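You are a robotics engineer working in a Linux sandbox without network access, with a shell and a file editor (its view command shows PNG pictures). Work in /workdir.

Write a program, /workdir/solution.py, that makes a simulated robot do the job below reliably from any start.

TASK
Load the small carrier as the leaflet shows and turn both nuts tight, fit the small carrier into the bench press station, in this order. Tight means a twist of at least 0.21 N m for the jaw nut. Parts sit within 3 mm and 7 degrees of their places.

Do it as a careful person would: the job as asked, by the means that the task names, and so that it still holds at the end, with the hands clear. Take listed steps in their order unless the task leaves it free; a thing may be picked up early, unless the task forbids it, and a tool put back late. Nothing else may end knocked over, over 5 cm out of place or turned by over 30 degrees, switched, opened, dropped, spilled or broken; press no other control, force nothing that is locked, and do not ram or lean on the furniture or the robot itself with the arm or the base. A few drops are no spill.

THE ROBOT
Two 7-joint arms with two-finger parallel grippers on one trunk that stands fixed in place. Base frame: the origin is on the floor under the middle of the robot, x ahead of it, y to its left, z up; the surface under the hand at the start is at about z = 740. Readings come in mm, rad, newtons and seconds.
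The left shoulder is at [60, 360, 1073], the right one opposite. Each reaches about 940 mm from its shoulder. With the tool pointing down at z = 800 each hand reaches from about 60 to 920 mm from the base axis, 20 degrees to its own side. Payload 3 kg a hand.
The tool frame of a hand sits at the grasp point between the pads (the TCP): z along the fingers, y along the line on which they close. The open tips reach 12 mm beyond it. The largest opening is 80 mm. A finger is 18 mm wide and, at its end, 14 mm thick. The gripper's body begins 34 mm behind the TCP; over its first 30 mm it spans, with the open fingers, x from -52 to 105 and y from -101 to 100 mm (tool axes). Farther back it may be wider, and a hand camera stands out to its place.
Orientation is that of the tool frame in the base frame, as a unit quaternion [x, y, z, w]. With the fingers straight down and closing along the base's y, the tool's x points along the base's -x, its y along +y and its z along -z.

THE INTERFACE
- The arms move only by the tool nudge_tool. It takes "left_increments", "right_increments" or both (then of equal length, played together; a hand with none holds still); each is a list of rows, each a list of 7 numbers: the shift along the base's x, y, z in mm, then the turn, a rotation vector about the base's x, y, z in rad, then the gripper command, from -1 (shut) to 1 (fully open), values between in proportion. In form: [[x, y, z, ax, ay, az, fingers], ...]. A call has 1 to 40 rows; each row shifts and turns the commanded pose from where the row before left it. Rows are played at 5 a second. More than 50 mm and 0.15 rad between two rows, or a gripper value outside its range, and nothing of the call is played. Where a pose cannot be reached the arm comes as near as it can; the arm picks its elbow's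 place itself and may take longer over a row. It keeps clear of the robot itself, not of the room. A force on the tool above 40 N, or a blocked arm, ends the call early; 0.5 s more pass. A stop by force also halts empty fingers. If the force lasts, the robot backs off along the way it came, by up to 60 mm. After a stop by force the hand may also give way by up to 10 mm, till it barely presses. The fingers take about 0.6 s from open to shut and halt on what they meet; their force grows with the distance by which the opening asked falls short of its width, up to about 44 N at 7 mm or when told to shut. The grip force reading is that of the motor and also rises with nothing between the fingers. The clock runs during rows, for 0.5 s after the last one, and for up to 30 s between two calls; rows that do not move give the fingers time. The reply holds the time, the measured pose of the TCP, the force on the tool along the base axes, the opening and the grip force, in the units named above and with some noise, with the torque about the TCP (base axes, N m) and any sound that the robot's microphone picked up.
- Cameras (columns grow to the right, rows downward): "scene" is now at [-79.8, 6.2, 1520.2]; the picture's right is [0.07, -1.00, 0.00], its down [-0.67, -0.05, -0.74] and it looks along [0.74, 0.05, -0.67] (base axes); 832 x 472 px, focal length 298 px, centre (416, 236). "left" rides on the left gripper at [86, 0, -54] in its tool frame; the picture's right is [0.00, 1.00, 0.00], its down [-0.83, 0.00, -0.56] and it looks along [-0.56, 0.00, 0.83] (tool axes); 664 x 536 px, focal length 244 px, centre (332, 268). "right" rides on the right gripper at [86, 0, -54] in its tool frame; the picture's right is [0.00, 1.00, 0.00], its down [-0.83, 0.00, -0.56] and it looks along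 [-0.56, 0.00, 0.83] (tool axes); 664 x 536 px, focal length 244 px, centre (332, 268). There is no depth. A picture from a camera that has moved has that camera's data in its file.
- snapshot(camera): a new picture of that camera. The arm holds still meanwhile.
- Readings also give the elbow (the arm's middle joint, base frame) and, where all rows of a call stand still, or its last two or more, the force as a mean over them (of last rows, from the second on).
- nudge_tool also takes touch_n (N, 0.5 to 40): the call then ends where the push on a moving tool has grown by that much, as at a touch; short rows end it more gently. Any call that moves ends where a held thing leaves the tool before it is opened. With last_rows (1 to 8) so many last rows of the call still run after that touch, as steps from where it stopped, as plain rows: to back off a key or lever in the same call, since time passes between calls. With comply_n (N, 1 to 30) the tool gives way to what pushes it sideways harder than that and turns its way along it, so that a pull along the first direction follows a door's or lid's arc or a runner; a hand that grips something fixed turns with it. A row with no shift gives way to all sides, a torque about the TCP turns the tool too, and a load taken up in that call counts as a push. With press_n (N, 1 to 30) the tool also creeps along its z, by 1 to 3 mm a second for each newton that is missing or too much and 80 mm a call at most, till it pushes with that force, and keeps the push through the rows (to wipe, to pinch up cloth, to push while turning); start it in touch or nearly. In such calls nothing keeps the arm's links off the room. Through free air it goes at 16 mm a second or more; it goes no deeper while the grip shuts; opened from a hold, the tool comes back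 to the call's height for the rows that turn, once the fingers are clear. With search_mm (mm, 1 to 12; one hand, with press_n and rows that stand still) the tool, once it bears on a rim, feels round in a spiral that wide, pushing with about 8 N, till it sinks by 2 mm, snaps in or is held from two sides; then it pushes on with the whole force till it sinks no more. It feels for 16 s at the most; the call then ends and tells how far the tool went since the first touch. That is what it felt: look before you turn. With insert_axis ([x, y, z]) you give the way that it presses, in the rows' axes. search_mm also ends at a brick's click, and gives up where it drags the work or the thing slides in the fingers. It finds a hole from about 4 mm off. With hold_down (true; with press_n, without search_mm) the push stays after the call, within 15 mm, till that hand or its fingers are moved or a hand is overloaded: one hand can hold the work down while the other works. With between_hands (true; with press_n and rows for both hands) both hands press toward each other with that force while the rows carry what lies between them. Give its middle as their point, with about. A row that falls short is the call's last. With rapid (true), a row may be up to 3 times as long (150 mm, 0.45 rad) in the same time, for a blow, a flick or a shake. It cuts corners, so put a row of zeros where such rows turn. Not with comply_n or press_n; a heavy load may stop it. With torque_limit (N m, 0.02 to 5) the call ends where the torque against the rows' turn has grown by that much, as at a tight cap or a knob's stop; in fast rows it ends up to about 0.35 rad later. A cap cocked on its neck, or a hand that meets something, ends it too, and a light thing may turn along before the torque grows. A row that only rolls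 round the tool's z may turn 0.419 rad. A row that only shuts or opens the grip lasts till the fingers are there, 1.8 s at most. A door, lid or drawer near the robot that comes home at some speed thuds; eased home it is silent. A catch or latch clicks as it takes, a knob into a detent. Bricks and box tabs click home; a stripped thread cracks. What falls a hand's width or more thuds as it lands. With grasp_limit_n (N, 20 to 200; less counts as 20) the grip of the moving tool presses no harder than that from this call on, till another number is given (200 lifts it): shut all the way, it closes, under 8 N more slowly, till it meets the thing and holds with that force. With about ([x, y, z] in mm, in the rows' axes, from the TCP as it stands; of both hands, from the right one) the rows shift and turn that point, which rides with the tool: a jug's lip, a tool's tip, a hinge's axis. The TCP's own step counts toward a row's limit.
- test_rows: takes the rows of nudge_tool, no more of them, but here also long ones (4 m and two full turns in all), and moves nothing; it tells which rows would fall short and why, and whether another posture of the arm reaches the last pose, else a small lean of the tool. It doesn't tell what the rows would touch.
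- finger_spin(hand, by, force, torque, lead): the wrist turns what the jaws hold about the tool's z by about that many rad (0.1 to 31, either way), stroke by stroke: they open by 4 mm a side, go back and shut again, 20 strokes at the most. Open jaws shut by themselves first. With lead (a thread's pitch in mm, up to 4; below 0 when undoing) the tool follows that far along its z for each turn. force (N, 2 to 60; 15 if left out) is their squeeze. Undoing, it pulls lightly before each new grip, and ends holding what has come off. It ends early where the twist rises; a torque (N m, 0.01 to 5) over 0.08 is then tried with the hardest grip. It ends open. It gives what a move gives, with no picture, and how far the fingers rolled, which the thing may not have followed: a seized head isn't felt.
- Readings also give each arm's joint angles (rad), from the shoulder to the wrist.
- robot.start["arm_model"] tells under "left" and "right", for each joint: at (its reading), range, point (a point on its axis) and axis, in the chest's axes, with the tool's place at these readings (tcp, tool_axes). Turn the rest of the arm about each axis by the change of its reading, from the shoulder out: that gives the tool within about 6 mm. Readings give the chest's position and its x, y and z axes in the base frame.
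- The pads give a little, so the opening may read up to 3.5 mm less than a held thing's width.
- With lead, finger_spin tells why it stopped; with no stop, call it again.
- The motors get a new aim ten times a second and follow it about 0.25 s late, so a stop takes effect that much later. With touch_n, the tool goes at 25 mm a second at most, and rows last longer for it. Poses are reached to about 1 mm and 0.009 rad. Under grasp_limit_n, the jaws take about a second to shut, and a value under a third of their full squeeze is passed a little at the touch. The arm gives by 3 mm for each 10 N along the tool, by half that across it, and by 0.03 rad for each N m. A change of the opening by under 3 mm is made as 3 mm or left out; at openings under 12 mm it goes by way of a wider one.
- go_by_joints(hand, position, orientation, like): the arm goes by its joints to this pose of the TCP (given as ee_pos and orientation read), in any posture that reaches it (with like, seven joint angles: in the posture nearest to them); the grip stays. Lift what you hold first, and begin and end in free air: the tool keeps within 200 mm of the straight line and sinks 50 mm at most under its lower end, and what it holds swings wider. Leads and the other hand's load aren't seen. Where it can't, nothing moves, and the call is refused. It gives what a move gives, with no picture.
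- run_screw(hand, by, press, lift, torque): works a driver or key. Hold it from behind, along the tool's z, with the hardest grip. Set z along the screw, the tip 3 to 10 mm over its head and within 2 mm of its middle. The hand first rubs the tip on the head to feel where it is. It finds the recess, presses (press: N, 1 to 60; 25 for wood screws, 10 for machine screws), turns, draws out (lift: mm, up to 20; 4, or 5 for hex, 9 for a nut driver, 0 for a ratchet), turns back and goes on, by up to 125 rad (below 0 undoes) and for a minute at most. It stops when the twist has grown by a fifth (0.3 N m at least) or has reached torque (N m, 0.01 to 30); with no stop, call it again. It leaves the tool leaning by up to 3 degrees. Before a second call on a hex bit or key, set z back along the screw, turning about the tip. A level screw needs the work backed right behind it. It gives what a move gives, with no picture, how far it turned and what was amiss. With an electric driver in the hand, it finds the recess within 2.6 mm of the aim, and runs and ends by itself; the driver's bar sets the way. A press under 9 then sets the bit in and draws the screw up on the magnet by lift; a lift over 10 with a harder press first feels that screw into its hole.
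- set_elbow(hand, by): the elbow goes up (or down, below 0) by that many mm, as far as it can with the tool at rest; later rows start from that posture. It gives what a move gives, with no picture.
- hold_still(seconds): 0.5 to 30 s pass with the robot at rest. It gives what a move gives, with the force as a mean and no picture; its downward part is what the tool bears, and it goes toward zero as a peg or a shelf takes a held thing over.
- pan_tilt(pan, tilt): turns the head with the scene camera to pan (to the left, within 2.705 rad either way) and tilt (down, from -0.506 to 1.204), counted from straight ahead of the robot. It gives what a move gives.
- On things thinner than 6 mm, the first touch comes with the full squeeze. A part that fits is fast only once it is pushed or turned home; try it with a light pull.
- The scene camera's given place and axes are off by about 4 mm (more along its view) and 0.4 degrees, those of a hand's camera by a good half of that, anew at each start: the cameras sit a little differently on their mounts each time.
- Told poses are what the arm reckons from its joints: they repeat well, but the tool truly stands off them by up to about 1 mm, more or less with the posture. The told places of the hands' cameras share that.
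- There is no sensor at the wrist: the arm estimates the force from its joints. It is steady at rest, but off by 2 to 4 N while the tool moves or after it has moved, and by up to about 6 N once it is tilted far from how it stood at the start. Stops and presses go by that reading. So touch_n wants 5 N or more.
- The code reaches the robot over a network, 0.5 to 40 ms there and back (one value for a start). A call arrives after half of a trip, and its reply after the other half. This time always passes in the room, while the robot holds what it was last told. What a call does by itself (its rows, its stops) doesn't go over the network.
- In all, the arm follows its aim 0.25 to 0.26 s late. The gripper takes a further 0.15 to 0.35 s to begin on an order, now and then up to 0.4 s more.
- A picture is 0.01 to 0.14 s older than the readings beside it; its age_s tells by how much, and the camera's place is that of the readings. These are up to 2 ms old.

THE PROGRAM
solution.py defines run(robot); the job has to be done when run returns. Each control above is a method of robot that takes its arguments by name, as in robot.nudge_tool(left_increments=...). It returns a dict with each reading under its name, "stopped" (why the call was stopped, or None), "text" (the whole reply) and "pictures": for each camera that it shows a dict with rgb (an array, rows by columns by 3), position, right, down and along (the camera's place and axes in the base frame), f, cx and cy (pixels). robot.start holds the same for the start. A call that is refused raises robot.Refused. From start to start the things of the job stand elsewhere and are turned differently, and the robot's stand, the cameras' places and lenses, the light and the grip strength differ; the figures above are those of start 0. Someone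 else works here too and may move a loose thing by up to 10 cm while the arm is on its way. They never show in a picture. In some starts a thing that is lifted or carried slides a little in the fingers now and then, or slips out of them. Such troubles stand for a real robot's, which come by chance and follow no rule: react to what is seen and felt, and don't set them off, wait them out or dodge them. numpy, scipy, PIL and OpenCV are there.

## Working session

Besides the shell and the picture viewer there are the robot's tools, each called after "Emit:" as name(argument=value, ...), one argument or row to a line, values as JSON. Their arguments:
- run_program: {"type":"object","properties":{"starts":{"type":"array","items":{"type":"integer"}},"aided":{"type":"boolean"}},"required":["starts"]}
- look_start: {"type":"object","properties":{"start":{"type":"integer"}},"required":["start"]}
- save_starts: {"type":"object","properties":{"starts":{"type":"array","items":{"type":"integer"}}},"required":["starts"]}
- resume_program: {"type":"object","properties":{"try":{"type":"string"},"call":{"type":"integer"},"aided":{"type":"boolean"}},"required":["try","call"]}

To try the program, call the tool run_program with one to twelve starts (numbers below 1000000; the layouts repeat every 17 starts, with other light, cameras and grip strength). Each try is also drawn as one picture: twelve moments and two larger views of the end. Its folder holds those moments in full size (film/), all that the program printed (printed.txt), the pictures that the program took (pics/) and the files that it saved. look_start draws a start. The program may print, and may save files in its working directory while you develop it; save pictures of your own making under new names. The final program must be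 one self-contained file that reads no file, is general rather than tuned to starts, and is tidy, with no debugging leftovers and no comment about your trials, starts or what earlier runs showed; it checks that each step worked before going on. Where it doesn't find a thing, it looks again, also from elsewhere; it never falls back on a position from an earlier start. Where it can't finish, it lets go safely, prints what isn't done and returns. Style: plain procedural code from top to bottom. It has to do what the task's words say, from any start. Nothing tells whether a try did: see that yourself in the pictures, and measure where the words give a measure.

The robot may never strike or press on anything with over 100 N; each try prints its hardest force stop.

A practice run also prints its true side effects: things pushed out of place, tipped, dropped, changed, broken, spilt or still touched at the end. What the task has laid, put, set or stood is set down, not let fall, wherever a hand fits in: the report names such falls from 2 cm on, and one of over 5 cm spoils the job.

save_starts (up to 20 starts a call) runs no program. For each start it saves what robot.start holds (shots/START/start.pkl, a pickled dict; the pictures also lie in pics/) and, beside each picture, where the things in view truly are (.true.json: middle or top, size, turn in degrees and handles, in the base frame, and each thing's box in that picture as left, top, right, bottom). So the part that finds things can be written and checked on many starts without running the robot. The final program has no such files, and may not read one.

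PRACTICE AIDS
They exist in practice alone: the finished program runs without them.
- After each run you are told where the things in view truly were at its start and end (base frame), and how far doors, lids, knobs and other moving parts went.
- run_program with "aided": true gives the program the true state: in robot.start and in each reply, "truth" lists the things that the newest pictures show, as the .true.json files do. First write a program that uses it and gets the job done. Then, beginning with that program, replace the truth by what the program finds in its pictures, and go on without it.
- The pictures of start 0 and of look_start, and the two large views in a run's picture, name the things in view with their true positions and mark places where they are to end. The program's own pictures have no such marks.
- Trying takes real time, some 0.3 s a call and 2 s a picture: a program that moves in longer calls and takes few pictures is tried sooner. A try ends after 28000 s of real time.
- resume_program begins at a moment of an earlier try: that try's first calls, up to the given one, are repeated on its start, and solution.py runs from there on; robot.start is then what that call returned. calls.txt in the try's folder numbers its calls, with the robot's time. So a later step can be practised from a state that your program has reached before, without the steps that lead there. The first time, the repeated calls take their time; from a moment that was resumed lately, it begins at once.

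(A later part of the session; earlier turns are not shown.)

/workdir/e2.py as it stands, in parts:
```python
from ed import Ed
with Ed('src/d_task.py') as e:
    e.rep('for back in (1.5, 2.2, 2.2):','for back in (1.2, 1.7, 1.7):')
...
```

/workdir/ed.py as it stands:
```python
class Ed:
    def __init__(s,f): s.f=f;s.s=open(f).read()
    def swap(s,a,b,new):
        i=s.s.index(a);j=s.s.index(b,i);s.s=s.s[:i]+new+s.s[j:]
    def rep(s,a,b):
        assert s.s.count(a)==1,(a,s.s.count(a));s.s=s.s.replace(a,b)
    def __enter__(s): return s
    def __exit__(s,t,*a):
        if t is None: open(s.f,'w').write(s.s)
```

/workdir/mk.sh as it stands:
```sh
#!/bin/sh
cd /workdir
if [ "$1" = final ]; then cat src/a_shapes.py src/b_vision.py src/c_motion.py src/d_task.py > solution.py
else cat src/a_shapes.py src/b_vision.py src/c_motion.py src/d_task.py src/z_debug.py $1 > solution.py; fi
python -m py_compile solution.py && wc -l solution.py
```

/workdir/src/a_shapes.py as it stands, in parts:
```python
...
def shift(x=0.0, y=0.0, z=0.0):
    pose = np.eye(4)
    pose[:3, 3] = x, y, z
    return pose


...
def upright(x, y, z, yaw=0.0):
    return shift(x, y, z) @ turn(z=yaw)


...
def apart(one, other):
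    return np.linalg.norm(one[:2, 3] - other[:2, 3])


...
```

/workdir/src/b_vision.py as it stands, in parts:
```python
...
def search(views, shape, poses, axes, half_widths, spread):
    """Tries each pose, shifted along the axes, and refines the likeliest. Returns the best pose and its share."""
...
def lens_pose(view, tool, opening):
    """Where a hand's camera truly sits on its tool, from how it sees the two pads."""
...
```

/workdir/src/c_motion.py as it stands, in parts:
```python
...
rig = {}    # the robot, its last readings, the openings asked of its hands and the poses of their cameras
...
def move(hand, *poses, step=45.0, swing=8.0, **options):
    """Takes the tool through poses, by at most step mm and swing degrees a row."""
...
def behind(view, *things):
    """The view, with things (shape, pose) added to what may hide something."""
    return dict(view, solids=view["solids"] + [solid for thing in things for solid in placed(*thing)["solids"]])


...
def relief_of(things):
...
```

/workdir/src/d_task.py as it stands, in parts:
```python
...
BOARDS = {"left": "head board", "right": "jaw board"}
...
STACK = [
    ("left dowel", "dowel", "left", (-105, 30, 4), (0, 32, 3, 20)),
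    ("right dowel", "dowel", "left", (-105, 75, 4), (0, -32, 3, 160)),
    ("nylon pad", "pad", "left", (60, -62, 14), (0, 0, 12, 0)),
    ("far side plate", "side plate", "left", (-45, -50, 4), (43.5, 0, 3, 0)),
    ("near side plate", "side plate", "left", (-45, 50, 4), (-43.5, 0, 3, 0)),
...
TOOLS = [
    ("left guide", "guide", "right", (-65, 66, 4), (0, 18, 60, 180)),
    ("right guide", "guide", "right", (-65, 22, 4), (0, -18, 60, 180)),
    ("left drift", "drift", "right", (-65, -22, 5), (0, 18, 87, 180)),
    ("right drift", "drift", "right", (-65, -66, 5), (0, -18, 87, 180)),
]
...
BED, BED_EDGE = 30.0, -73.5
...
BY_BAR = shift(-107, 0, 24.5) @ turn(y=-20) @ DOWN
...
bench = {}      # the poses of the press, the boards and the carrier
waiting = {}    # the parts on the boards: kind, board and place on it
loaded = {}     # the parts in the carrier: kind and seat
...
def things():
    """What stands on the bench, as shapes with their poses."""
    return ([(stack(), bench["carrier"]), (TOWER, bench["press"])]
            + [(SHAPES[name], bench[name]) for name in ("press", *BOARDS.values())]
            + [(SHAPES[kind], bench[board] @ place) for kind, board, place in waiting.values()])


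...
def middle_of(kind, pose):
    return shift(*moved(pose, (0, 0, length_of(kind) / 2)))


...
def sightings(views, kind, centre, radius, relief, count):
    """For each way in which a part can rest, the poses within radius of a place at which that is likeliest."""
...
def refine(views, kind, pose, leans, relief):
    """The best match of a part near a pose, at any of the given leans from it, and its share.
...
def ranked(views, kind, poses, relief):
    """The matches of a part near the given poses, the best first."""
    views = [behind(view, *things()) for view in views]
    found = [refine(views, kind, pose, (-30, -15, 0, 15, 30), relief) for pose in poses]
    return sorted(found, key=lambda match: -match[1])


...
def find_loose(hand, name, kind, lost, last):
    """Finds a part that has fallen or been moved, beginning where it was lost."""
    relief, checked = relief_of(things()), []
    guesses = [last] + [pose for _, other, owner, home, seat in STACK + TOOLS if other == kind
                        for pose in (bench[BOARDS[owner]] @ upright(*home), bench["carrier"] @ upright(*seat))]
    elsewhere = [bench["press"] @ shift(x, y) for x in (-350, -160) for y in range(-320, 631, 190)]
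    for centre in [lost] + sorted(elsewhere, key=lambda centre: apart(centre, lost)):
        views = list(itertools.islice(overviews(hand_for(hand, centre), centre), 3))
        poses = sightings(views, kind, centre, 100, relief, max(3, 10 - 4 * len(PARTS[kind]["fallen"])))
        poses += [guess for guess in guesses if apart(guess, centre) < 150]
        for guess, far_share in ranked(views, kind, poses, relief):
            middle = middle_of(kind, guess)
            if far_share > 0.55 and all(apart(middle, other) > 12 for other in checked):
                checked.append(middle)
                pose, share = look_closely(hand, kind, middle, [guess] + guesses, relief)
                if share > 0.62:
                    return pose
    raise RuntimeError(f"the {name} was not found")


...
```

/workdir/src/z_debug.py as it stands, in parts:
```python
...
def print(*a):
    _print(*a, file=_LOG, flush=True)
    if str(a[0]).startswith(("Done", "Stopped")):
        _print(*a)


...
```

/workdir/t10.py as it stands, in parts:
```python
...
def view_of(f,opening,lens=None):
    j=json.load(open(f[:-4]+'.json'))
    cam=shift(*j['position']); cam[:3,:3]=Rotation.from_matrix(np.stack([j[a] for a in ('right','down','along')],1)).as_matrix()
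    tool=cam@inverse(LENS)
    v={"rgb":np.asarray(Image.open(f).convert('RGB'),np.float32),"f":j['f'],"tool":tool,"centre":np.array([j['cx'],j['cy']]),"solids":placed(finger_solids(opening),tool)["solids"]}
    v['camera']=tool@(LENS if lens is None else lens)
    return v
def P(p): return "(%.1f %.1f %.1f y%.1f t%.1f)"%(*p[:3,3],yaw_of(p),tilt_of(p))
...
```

```bash
cd /workdir; ./mk.sh final; cat > u14.py <<'E'
from t10 import *
D='runs/078_start138/pics/'
fs=sorted(glob.glob(D+'*left.png'))
v=view_of(fs[1],80); lens,sh=lens_pose(v,v['tool'],80)
for name,kind,_,_,seat in STACK[:3]: loaded[name]=(kind,upright(*seat))
bench.update({"press":upright(960,90,740),"carrier":upright(640,91,740),"head board":upright(721,331,740,5),"jaw board":upright(647,-107,740,2)})
for name, kind, hand, place, seat in STACK[4:] + TOOLS: waiting[name]=(kind,BOARDS[hand],upright(*place,seat[3]))
relief=relief_of(things())
V=lambda *n:[view_of(D+'%03d_left.png'%k,80,lens) for k in n]
views=V(196,199,203); kind='side plate'
poses=sightings(views,kind,upright(760,292,740),100,relief,3)+[bench["head board"]@upright(-45,-50,4)]
R=ranked(views,kind,poses,relief); checked=[]
for g,s in R:
    m=middle_of(kind,g)
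    if s>0.5 and all(apart(m,o)>12 for o in checked):
        checked.append(m); print('far',P(m),round(s,2))
        for near in (V(207,210,213),V(217,220),V(224,227,230)):
            c=np.mean([v['tool'][:2,3] for v in near],0)
            if np.linalg.norm(c-m[:2,3])<25:
                p,_=ranked(near,kind,[g]+sightings(near,kind,m,12,relief,1),relief)[0]
                p,sh=refine([behind(v,*things()) for v in near],kind,p,(-7,0,7),relief); print('    near',P(middle_of(kind,p)),round(sh,2))
E
python u14.py
```

```text
1615 solution.py
far (813.0 291.7 752.3 y0.0 t0.0) 0.6
    near (811.0 291.9 756.5 y0.0 t0.0) 0.89
far (681.1 279.1 750.2 y0.0 t0.0) 0.57
    near (688.2 276.0 735.1 y0.0 t0.0) 0.27
far (794.5 297.1 770.1 y0.0 t0.0) 0.54
    near (811.0 292.0 756.5 y0.0 t0.0) 0.89
far (752.2 351.8 803.0 y0.0 t0.0) 0.51
```

```bash
cd /workdir; python - <<'E'
import re,glob,collections,numpy as np
M=collections.defaultdict(list)
for f in sorted(glob.glob('runs/073_start*/log.txt')):
    for l in open(f):
        m=re.search(r'c(\d+) +(both [lr]|[lr] \w+) (\{.*?\})? ?\[.*?\] F \[(.*?)\]',l)
        if m: M[m[2]+' '+(m[3] or '')].append((round(float(np.linalg.norm(eval(m[4]))),1),f[-11:-8],m[1]))
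for k,v in sorted(M.items(),key=lambda kv:-max(kv[1])[0])[:9]: print(k,sorted(v)[::-1][:6])
E
grep -E "both|push_home|nose_onto" runs/073_start131/log.txt | cut -c1-220; grep -h -o "hardest press[^']*" -r runs/0*/printed.txt | head -3; grep -h -o "stops so far[^']*" -r runs/0*/printed.txt | head -3
```

```text
both l  [(13.6, '132', '664'), (11.4, '125', '655'), (10.7, '130', '668'), (10.3, '133', '669'), (10.2, '126', '657'), (10.1, '127', '669')]
both r  [(13.6, '131', '707'), (12.0, '131', '708'), (11.8, '124', '690'), (11.3, '127', '670'), (11.2, '132', '665'), (11.1, '124', '691')]
r draw_closer {'touch_n': 30} [(12.3, '127', '202'), (12.1, '130', '204'), (12.1, '128', '240'), (11.9, '129', '202'), (11.7, '134', '268'), (10.2, '132', '203')]
r put_on_seat {'press_n': 9, 'insert_axis': [0, 0, -1]} [(11.8, '126', '567'), (11.2, '132', '577'), (11.2, '131', '618'), (11.1, '132', '548'), (10.8, '131', '676'), (10.5, '129', '548')]
l put_on_seat {'press_n': 9, 'insert_axis': [0, 0, -1]} [(11.4, '132', '136'), (10.6, '133', '79'), (9.9, '130', '165'), (9.6, '134', '192'), (9.0, '135', '80'), (9.0, '133', '165')]
l let_go {'touch_n': 6} [(10.8, '132', '666'), (10.3, '125', '657'), (10.2, '127', '671'), (9.5, '130', '670'), (8.3, '131', '709'), (7.6, '133', '671')]
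l put_on_seat {'press_n': 9, 'insert_axis': [0, 0, -1], 'search_mm': 4} [(10.1, '135', '207'), (8.5, '135', '189'), (8.0, '133', '167'), (6.6, '133', '169'), (2.6, '134', '194'), (2.3, '135', '187')]
l push_home {'touch_n': 17} [(9.4, '133', '688'), (9.2, '128', '721'), (9.2, '125', '674'), (8.7, '130', '687'), (7.8, '132', '684'), (7.8, '126', '676')]
r tighten {} [(9.3, '126', '471'), (7.4, '126', '449'), (6.6, '126', '482'), (6.0, '134', '735'), (6.0, '128', '553'), (5.9, '130', '509')]
1058.3 c697 == nose_onto_bed
1075.7 c700    l nose_onto_bed {'touch_n': 8} [800.4 160.3 818.3] F [1.1, -0.5, -0.1] Tz -0.01 w 56.0 0.1  
1082.5 c703    r nose_onto_bed {'touch_n': 8} [799.7  22.2 817.7] F [1.3, -1.1, -2.6] Tz -0.19 w 56.0 0.0  
1083.8 c704    l nose_onto_bed {} [800.3 160.  819.3] F [3.5, -1.7, 0.8] Tz -0.11 w 35.8 42.7  
1085.1 c705    r nose_onto_bed {} [799.8  22.1 817.7] F [0.1, -1.3, -2.8] Tz -0.19 w 35.8 43.4  
1088.0 c706    both l [777.1 160.3 851. ] F [1.1, 1.4, -9.7] T [-0.09, 0.12, 0.26] w 35.8 42.5  
1088.0 c706    both r [777.5  22.3 850. ] F [-1.6, -1.2, -10.5] T [-0.27, 0.19, -0.55] w 35.8 42.7  
1090.9 c707    both l [833.5 160.3 855.5] F [0.9, 0.1, -8.0] T [-0.2, 0.25, -0.28] w 35.8 43.0  
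1090.9 c707    both r [833.7  22.3 855.1] F [0.4, -1.4, -13.5] T [0.28, -0.08, -0.34] w 35.8 43.5  
1093.9 c708    both l [842.9 158.2 843. ] F [-2.6, 0.0, -8.2] T [-0.07, 0.0, -0.21] w 35.8 43.1  
1093.9 c708    both r [841.2  20.2 842. ] F [4.1, 0.0, -11.3] T [-0.11, 0.24, -0.56] w 35.8 43.0  
1118.4 c720 == push_home
1134.2 c723    l push_home {'touch_n': 8} [748.4  91.5 767.1] F [0.8, 0.6, 1.4] Tz 0.05 w 52.0 0.0  
1136.0 c724    l push_home {} [748.3  91.6 767.2] F [0.8, 0.5, 1.8] Tz -0.31 w 27.8 43.0  
1144.0 c726    l push_home {'touch_n': 17} [857.1  90.7 798.3] F [-3.7, 0.9, -5.3] Tz -0.01 w 27.8 42.6 STOP  the force on the tool changed by as much as  
1148.5 c730    l push_home {} [855.   91.4 794.2] F [3.0, -1.2, 0.1] Tz -0.01 w 52.0 0.0  
hardest press of base, trunk or arm so far: 45 N
hardest press of base, trunk or arm so far: 45 N
hardest press of base, trunk or arm so far: 45 N
stops so far: 1
stops so far: 1
stops so far: 1
```

```bash
cd /workdir; python - <<'E'
from ed import Ed
with Ed('src/d_task.py') as e:
    e.rep('''    """Finds a part that has fallen or been moved, beginning where it was lost."""
    relief, checked = relief_of(things()), []
''','''    """Finds a part that has fallen or been moved, beginning where it was lost.

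    A faint match from near by counts where the one from afar is clear, or where nothing better turns up.
    """
    relief, checked, faint = relief_of(things()), [], []
''')
    e.rep('''                if share > 0.62:
                    return pose
    raise RuntimeError(f"the {name} was not found")
''','''                if share > 0.62 or share + far_share > 1.3 and share > 0.45:
                    return pose
                if share > 0.45:
                    faint.append((share, pose))
    if not faint:
        raise RuntimeError(f"the {name} was not found")
    return max(faint, key=lambda match: match[0])[1]
''')
    e.rep('''share + far_share > 1.3 and share > 0.45:''','''(share > 0.5 and far_share > 0.8):''')
E
cat > src/_res.py <<'E'


def run(robot):
    def show(tag):
        print(tag, [l[:200] for l in rig["readings"]["text"].split("\n") if l and not l.startswith(("chest", "head pan", "truth", "right", "left_orient", "left_ft_torque")) and "joint" not in l and "elbow" not in l])
    rig.update(robot=robot, readings=robot.start, opening={"left": 0, "right": 80}, lens={})
    show("start")
    press = upright(960, 90, 740)
    move("left", press @ shift(14, 0, BED + 1) @ BY_BAR, step=5, touch_n=17)
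    show("push")
E
cat src/a_shapes.py src/b_vision.py src/c_motion.py src/d_task.py src/_res.py > solution.py; sed -n 700,710p runs/078_start136/calls.txt
```

```text
700 1038.8 s nudge_tool
701 1039.8 s hold_still
702 1039.8 s snapshot
703 1048.9 s nudge_tool
704 1049.8 s nudge_tool
705 1051.6 s nudge_tool
706 1052.9 s nudge_tool
707 1055.6 s nudge_tool
708 1061.1 s nudge_tool
709 1061.9 s nudge_tool
710 1062.8 s nudge_tool
```

Emit:
resume_program(
  try="078_start136",
  call=707,
)

```text
start 136: the program ran to its end; ended at 1061 s after 1 calls; force stops 1, the hardest at 40 N; side effects: sc carrier is still touched; picture: runs/080_start136/film.png
truly, at the start (base frame, mm): small carrier middle [701.0, 57.0, 789.0], turned -58.0 degrees; carrier dowel middle [657.0, 482.0, 757.0], turned -95.0 degrees; side plate middle [715.0, 452.0, 767.0], turned -95.0 degrees; carrier dowel middle [654.0, 437.0, 757.0], turned -95.0 degrees; side plate middle [707.0, 352.0, 767.0], turned -95.0 degrees; nylon pad middle [811.0, 332.0, 758.0], turned -95.0 degrees; finned head middle [821.0, 456.0, 781.0], turned -95.0 degrees; clamp jaw middle [803.0, -202.0, 763.0], turned -89.0 degrees; short guide middle [675.0, -137.0, 764.0], turned -89.0 degrees; guide drift middle [676.0, -225.0, 761.0], turned -89.0 degrees; short guide middle [675.0, -181.0, 764.0], turned -89.0 degrees; guide drift middle [676.0, -269.0, 761.0], turned -89.0 degrees; jaw nut middle [735.0, -162.0, 765.0], turned -89.0 degrees; jaw nut middle [736.0, -242.0, 765.0], turned -89.0 degrees; bench press station top [910.0, 90.0, 770.0], turned -90.0 degrees; jaw board middle [741.0, -202.0, 752.0], turned -89.0 degrees
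truly, at the end (base frame, mm): small carrier middle [914.0, 91.0, 824.0], turned -90.0 degrees; carrier dowel middle [962.0, 59.0, 788.0], turned -89.0 degrees; side plate middle [919.0, 91.0, 800.0], turned -90.0 degrees; carrier dowel middle [961.0, 123.0, 788.0], turned -90.0 degrees; side plate middle [1005.0, 91.0, 796.0], turned -90.0 degrees; nylon pad middle [961.0, 90.0, 788.0], turned -90.0 degrees; finned head middle [963.0, 91.0, 819.0], turned -90.0 degrees; clamp jaw middle [965.0, 91.0, 851.0], turned -90.0 degrees; short guide middle [965.0, 109.0, 852.0], turned -90.0 degrees; guide drift middle [966.0, 109.0, 876.0], turned -89.0 degrees; short guide middle [965.0, 73.0, 852.0], turned 90.0 degrees; guide drift middle [966.0, 73.0, 876.0], turned -90.0 degrees; jaw nut middle [965.0, 25.0, 864.0], turned -152.0 degrees; jaw nut middle [965.0, 157.0, 864.0], turned -141.0 degrees; bench press station top [910.0, 90.0, 770.0], turned -90.0 degrees; jaw board middle [741.0, -202.0, 752.0], turned -89.0 degrees
start ['t: 1055.6', 'left_ee_pos: [747.7, 92.1, 791.5]', 'left_ft_force: [-1.8, -2.2, -9.2]', 'left_grip_width: 28.0', 'left_gripper_force: 34.4', 'stops so far: 1, the hardest at 40 N']
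push ['t: 1060.8', 'left_ee_pos: [855.2, 90.4, 800.0]', 'left_ft_force: [-0.9, -0.2, -8.3]', 'left_grip_width: 27.9', 'left_gripper_force: 34.3', 'stops so far: 1, the hardest at 40 N', "stopped in row 24 (left hand): the force on the tool changed by as much as was asked; the commanded pose now lies on the row's line, as far along as the tool got"]
```

```bash
cd /workdir && ./mk.sh final && wc -l solution.py && awk 'length>120' solution.py | wc -l && python3 -m pyflakes solution.py; python3 -c "import ast;ast.parse(open('solution.py').read())" && diff old/solution_v8.py solution.py; tail -60 solution.py
```

```text
1622 solution.py
1622 solution.py
0
974,975c974,978
<     """Finds a part that has fallen or been moved, beginning where it was lost."""
<     relief, checked = relief_of(things()), []
---
>     """Finds a part that has fallen or been moved, beginning where it was lost.
> 
>     A faint match from near by counts where the one from afar is clear, or where nothing better turns up.
>     """
>     relief, checked, faint = relief_of(things()), [], []
988c991
<                 if share > 0.62:
---
>                 if share > 0.62 or (share > 0.5 and far_share > 0.8):
990c993,997
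<     raise RuntimeError(f"the {name} was not found")
---
>                 if share > 0.45:
>                     faint.append((share, pose))
>     if not faint:
>         raise RuntimeError(f"the {name} was not found")
>     return max(faint, key=lambda match: match[0])[1]
            met = not move("left", bench["press"] @ shift(14, 0, BED + 1) @ BY_BAR, step=5, touch_n=force)
        stop = (inverse(bench["press"]) @ tool_pose("left") @ inverse(BY_BAR))[0, 3]
        for back in (1.2, 1.7, 1.7):
            move("left", bench["press"] @ shift(stop - back, 0, BED) @ BY_BAR)
        bench["carrier"] = tool_pose("left") @ inverse(BY_BAR)
        met = met and holding("left", 28)
    grip("left", 52)
    move("left", shift(-25, 0, 60) @ tool_pose("left"), step=12)
    return met


def fit_into_press():
    slide_carrier(BEFORE_BED)
    at_stop = False
    for attempt in range(12):
        at = see_at_press()
        nose = moved(at, (54, 0, 0))
        if at_stop and alike(at, np.eye(4), 1.5 + attempt / 2.5, 3) and abs(at[2, 3] - BED) < 4:
            return
        if nose[0] > BED_EDGE + 10 and nose[2] > BED - 8:
            at_stop = push_home(min(15 + 2 * attempt, 25))
        elif tilt_of(at) < 2.5 and not alike(at, shift(BEFORE_BED), 15, 7):
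            slide_carrier(BEFORE_BED)
        else:
            nose_onto_bed()
    raise RuntimeError("the carrier does not go home in the press")


# ---------------------------------------------------------------- the job

def wind_up():
    """Lets go of whatever is still held and takes both hands clear."""
    busy = [hand for hand in SIDE if tool_pose(hand)[2, 3] < TRAVEL_HEIGHT or rig["opening"][hand] == 0]
    for action, hands in ((let_go, busy), (make_way_for, SIDE)):
        for hand in hands:
            with contextlib.suppress(RuntimeError, rig["robot"].Refused):
                action(hand)


def run(robot):
    rig.update(robot=robot, readings=robot.start, opening={"left": 80, "right": 80}, lens={})
    for record in (bench, waiting, loaded, held):
        record.clear()
    left_to_do = ["loading the stack", "tightening the nuts", "loading the guides and drifts", "fitting into the press"]
    try:
        survey()
        for name, _, hand, _, seat in STACK:
            load(name, hand, upright(*seat))
        left_to_do.pop(0)
        tighten_nuts()
        left_to_do.pop(0)
        for name, _, hand, _, seat in TOOLS:
            load(name, hand, upright(*seat))
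        left_to_do.pop(0)
        fit_into_press()
        make_way_for("right")
        print("Done: the carrier is loaded, its nuts are tight and it stands in the press.")
    except (RuntimeError, ValueError, robot.Refused) as trouble:
        print(f"Stopped: {trouble}. Not done: {', '.join(left_to_do)}.")
        wind_up()
python3.13: No module named pyflakes
```

```bash
cd /workdir && sed -n 965,1000p solution.py; grep -n "open(\|np.save\|imwrite\|truth\|pickle" solution.py
```

```text
        return middle, 0.0
    poses = [guess for guess in guesses if apart(guess, middle) < 25] + sightings(views, kind, middle, 12, relief, 1)
    pose, _ = ranked(views, kind, poses, relief)[0]
    pose, share = refine([behind(view, *things()) for view in views], kind, pose, (-7, 0, 7), relief)
    sunk = overlap(relief, pose, outline_of(kind))
    return shift(z=sunk) @ pose if abs(sunk) < 2 else pose, share


def find_loose(hand, name, kind, lost, last):
    """Finds a part that has fallen or been moved, beginning where it was lost.

    A faint match from near by counts where the one from afar is clear, or where nothing better turns up.
    """
    relief, checked, faint = relief_of(things()), [], []
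    guesses = [last] + [pose for _, other, owner, home, seat in STACK + TOOLS if other == kind
                        for pose in (bench[BOARDS[owner]] @ upright(*home), bench["carrier"] @ upright(*seat))]
    elsewhere = [bench["press"] @ shift(x, y) for x in (-350, -160) for y in range(-320, 631, 190)]
    for centre in [lost] + sorted(elsewhere, key=lambda centre: apart(centre, lost)):
        views = list(itertools.islice(overviews(hand_for(hand, centre), centre), 3))
        poses = sightings(views, kind, centre, 100, relief, max(3, 10 - 4 * len(PARTS[kind]["fallen"])))
        poses += [guess for guess in guesses if apart(guess, centre) < 150]
        for guess, far_share in ranked(views, kind, poses, relief):
            middle = middle_of(kind, guess)
            if far_share > 0.55 and all(apart(middle, other) > 12 for other in checked):
                checked.append(middle)
                pose, share = look_closely(hand, kind, middle, [guess] + guesses, relief)
                if share > 0.62 or (share > 0.5 and far_share > 0.8):
                    return pose
                if share > 0.45:
                    faint.append((share, pose))
    if not faint:
        raise RuntimeError(f"the {name} was not found")
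    return max(faint, key=lambda match: match[0])[1]


# ---------------------------------------------------------------- choosing a grip
```

```bash
cd /workdir && cp solution.py old/solution_v9.py
```

```text
(no output)
```

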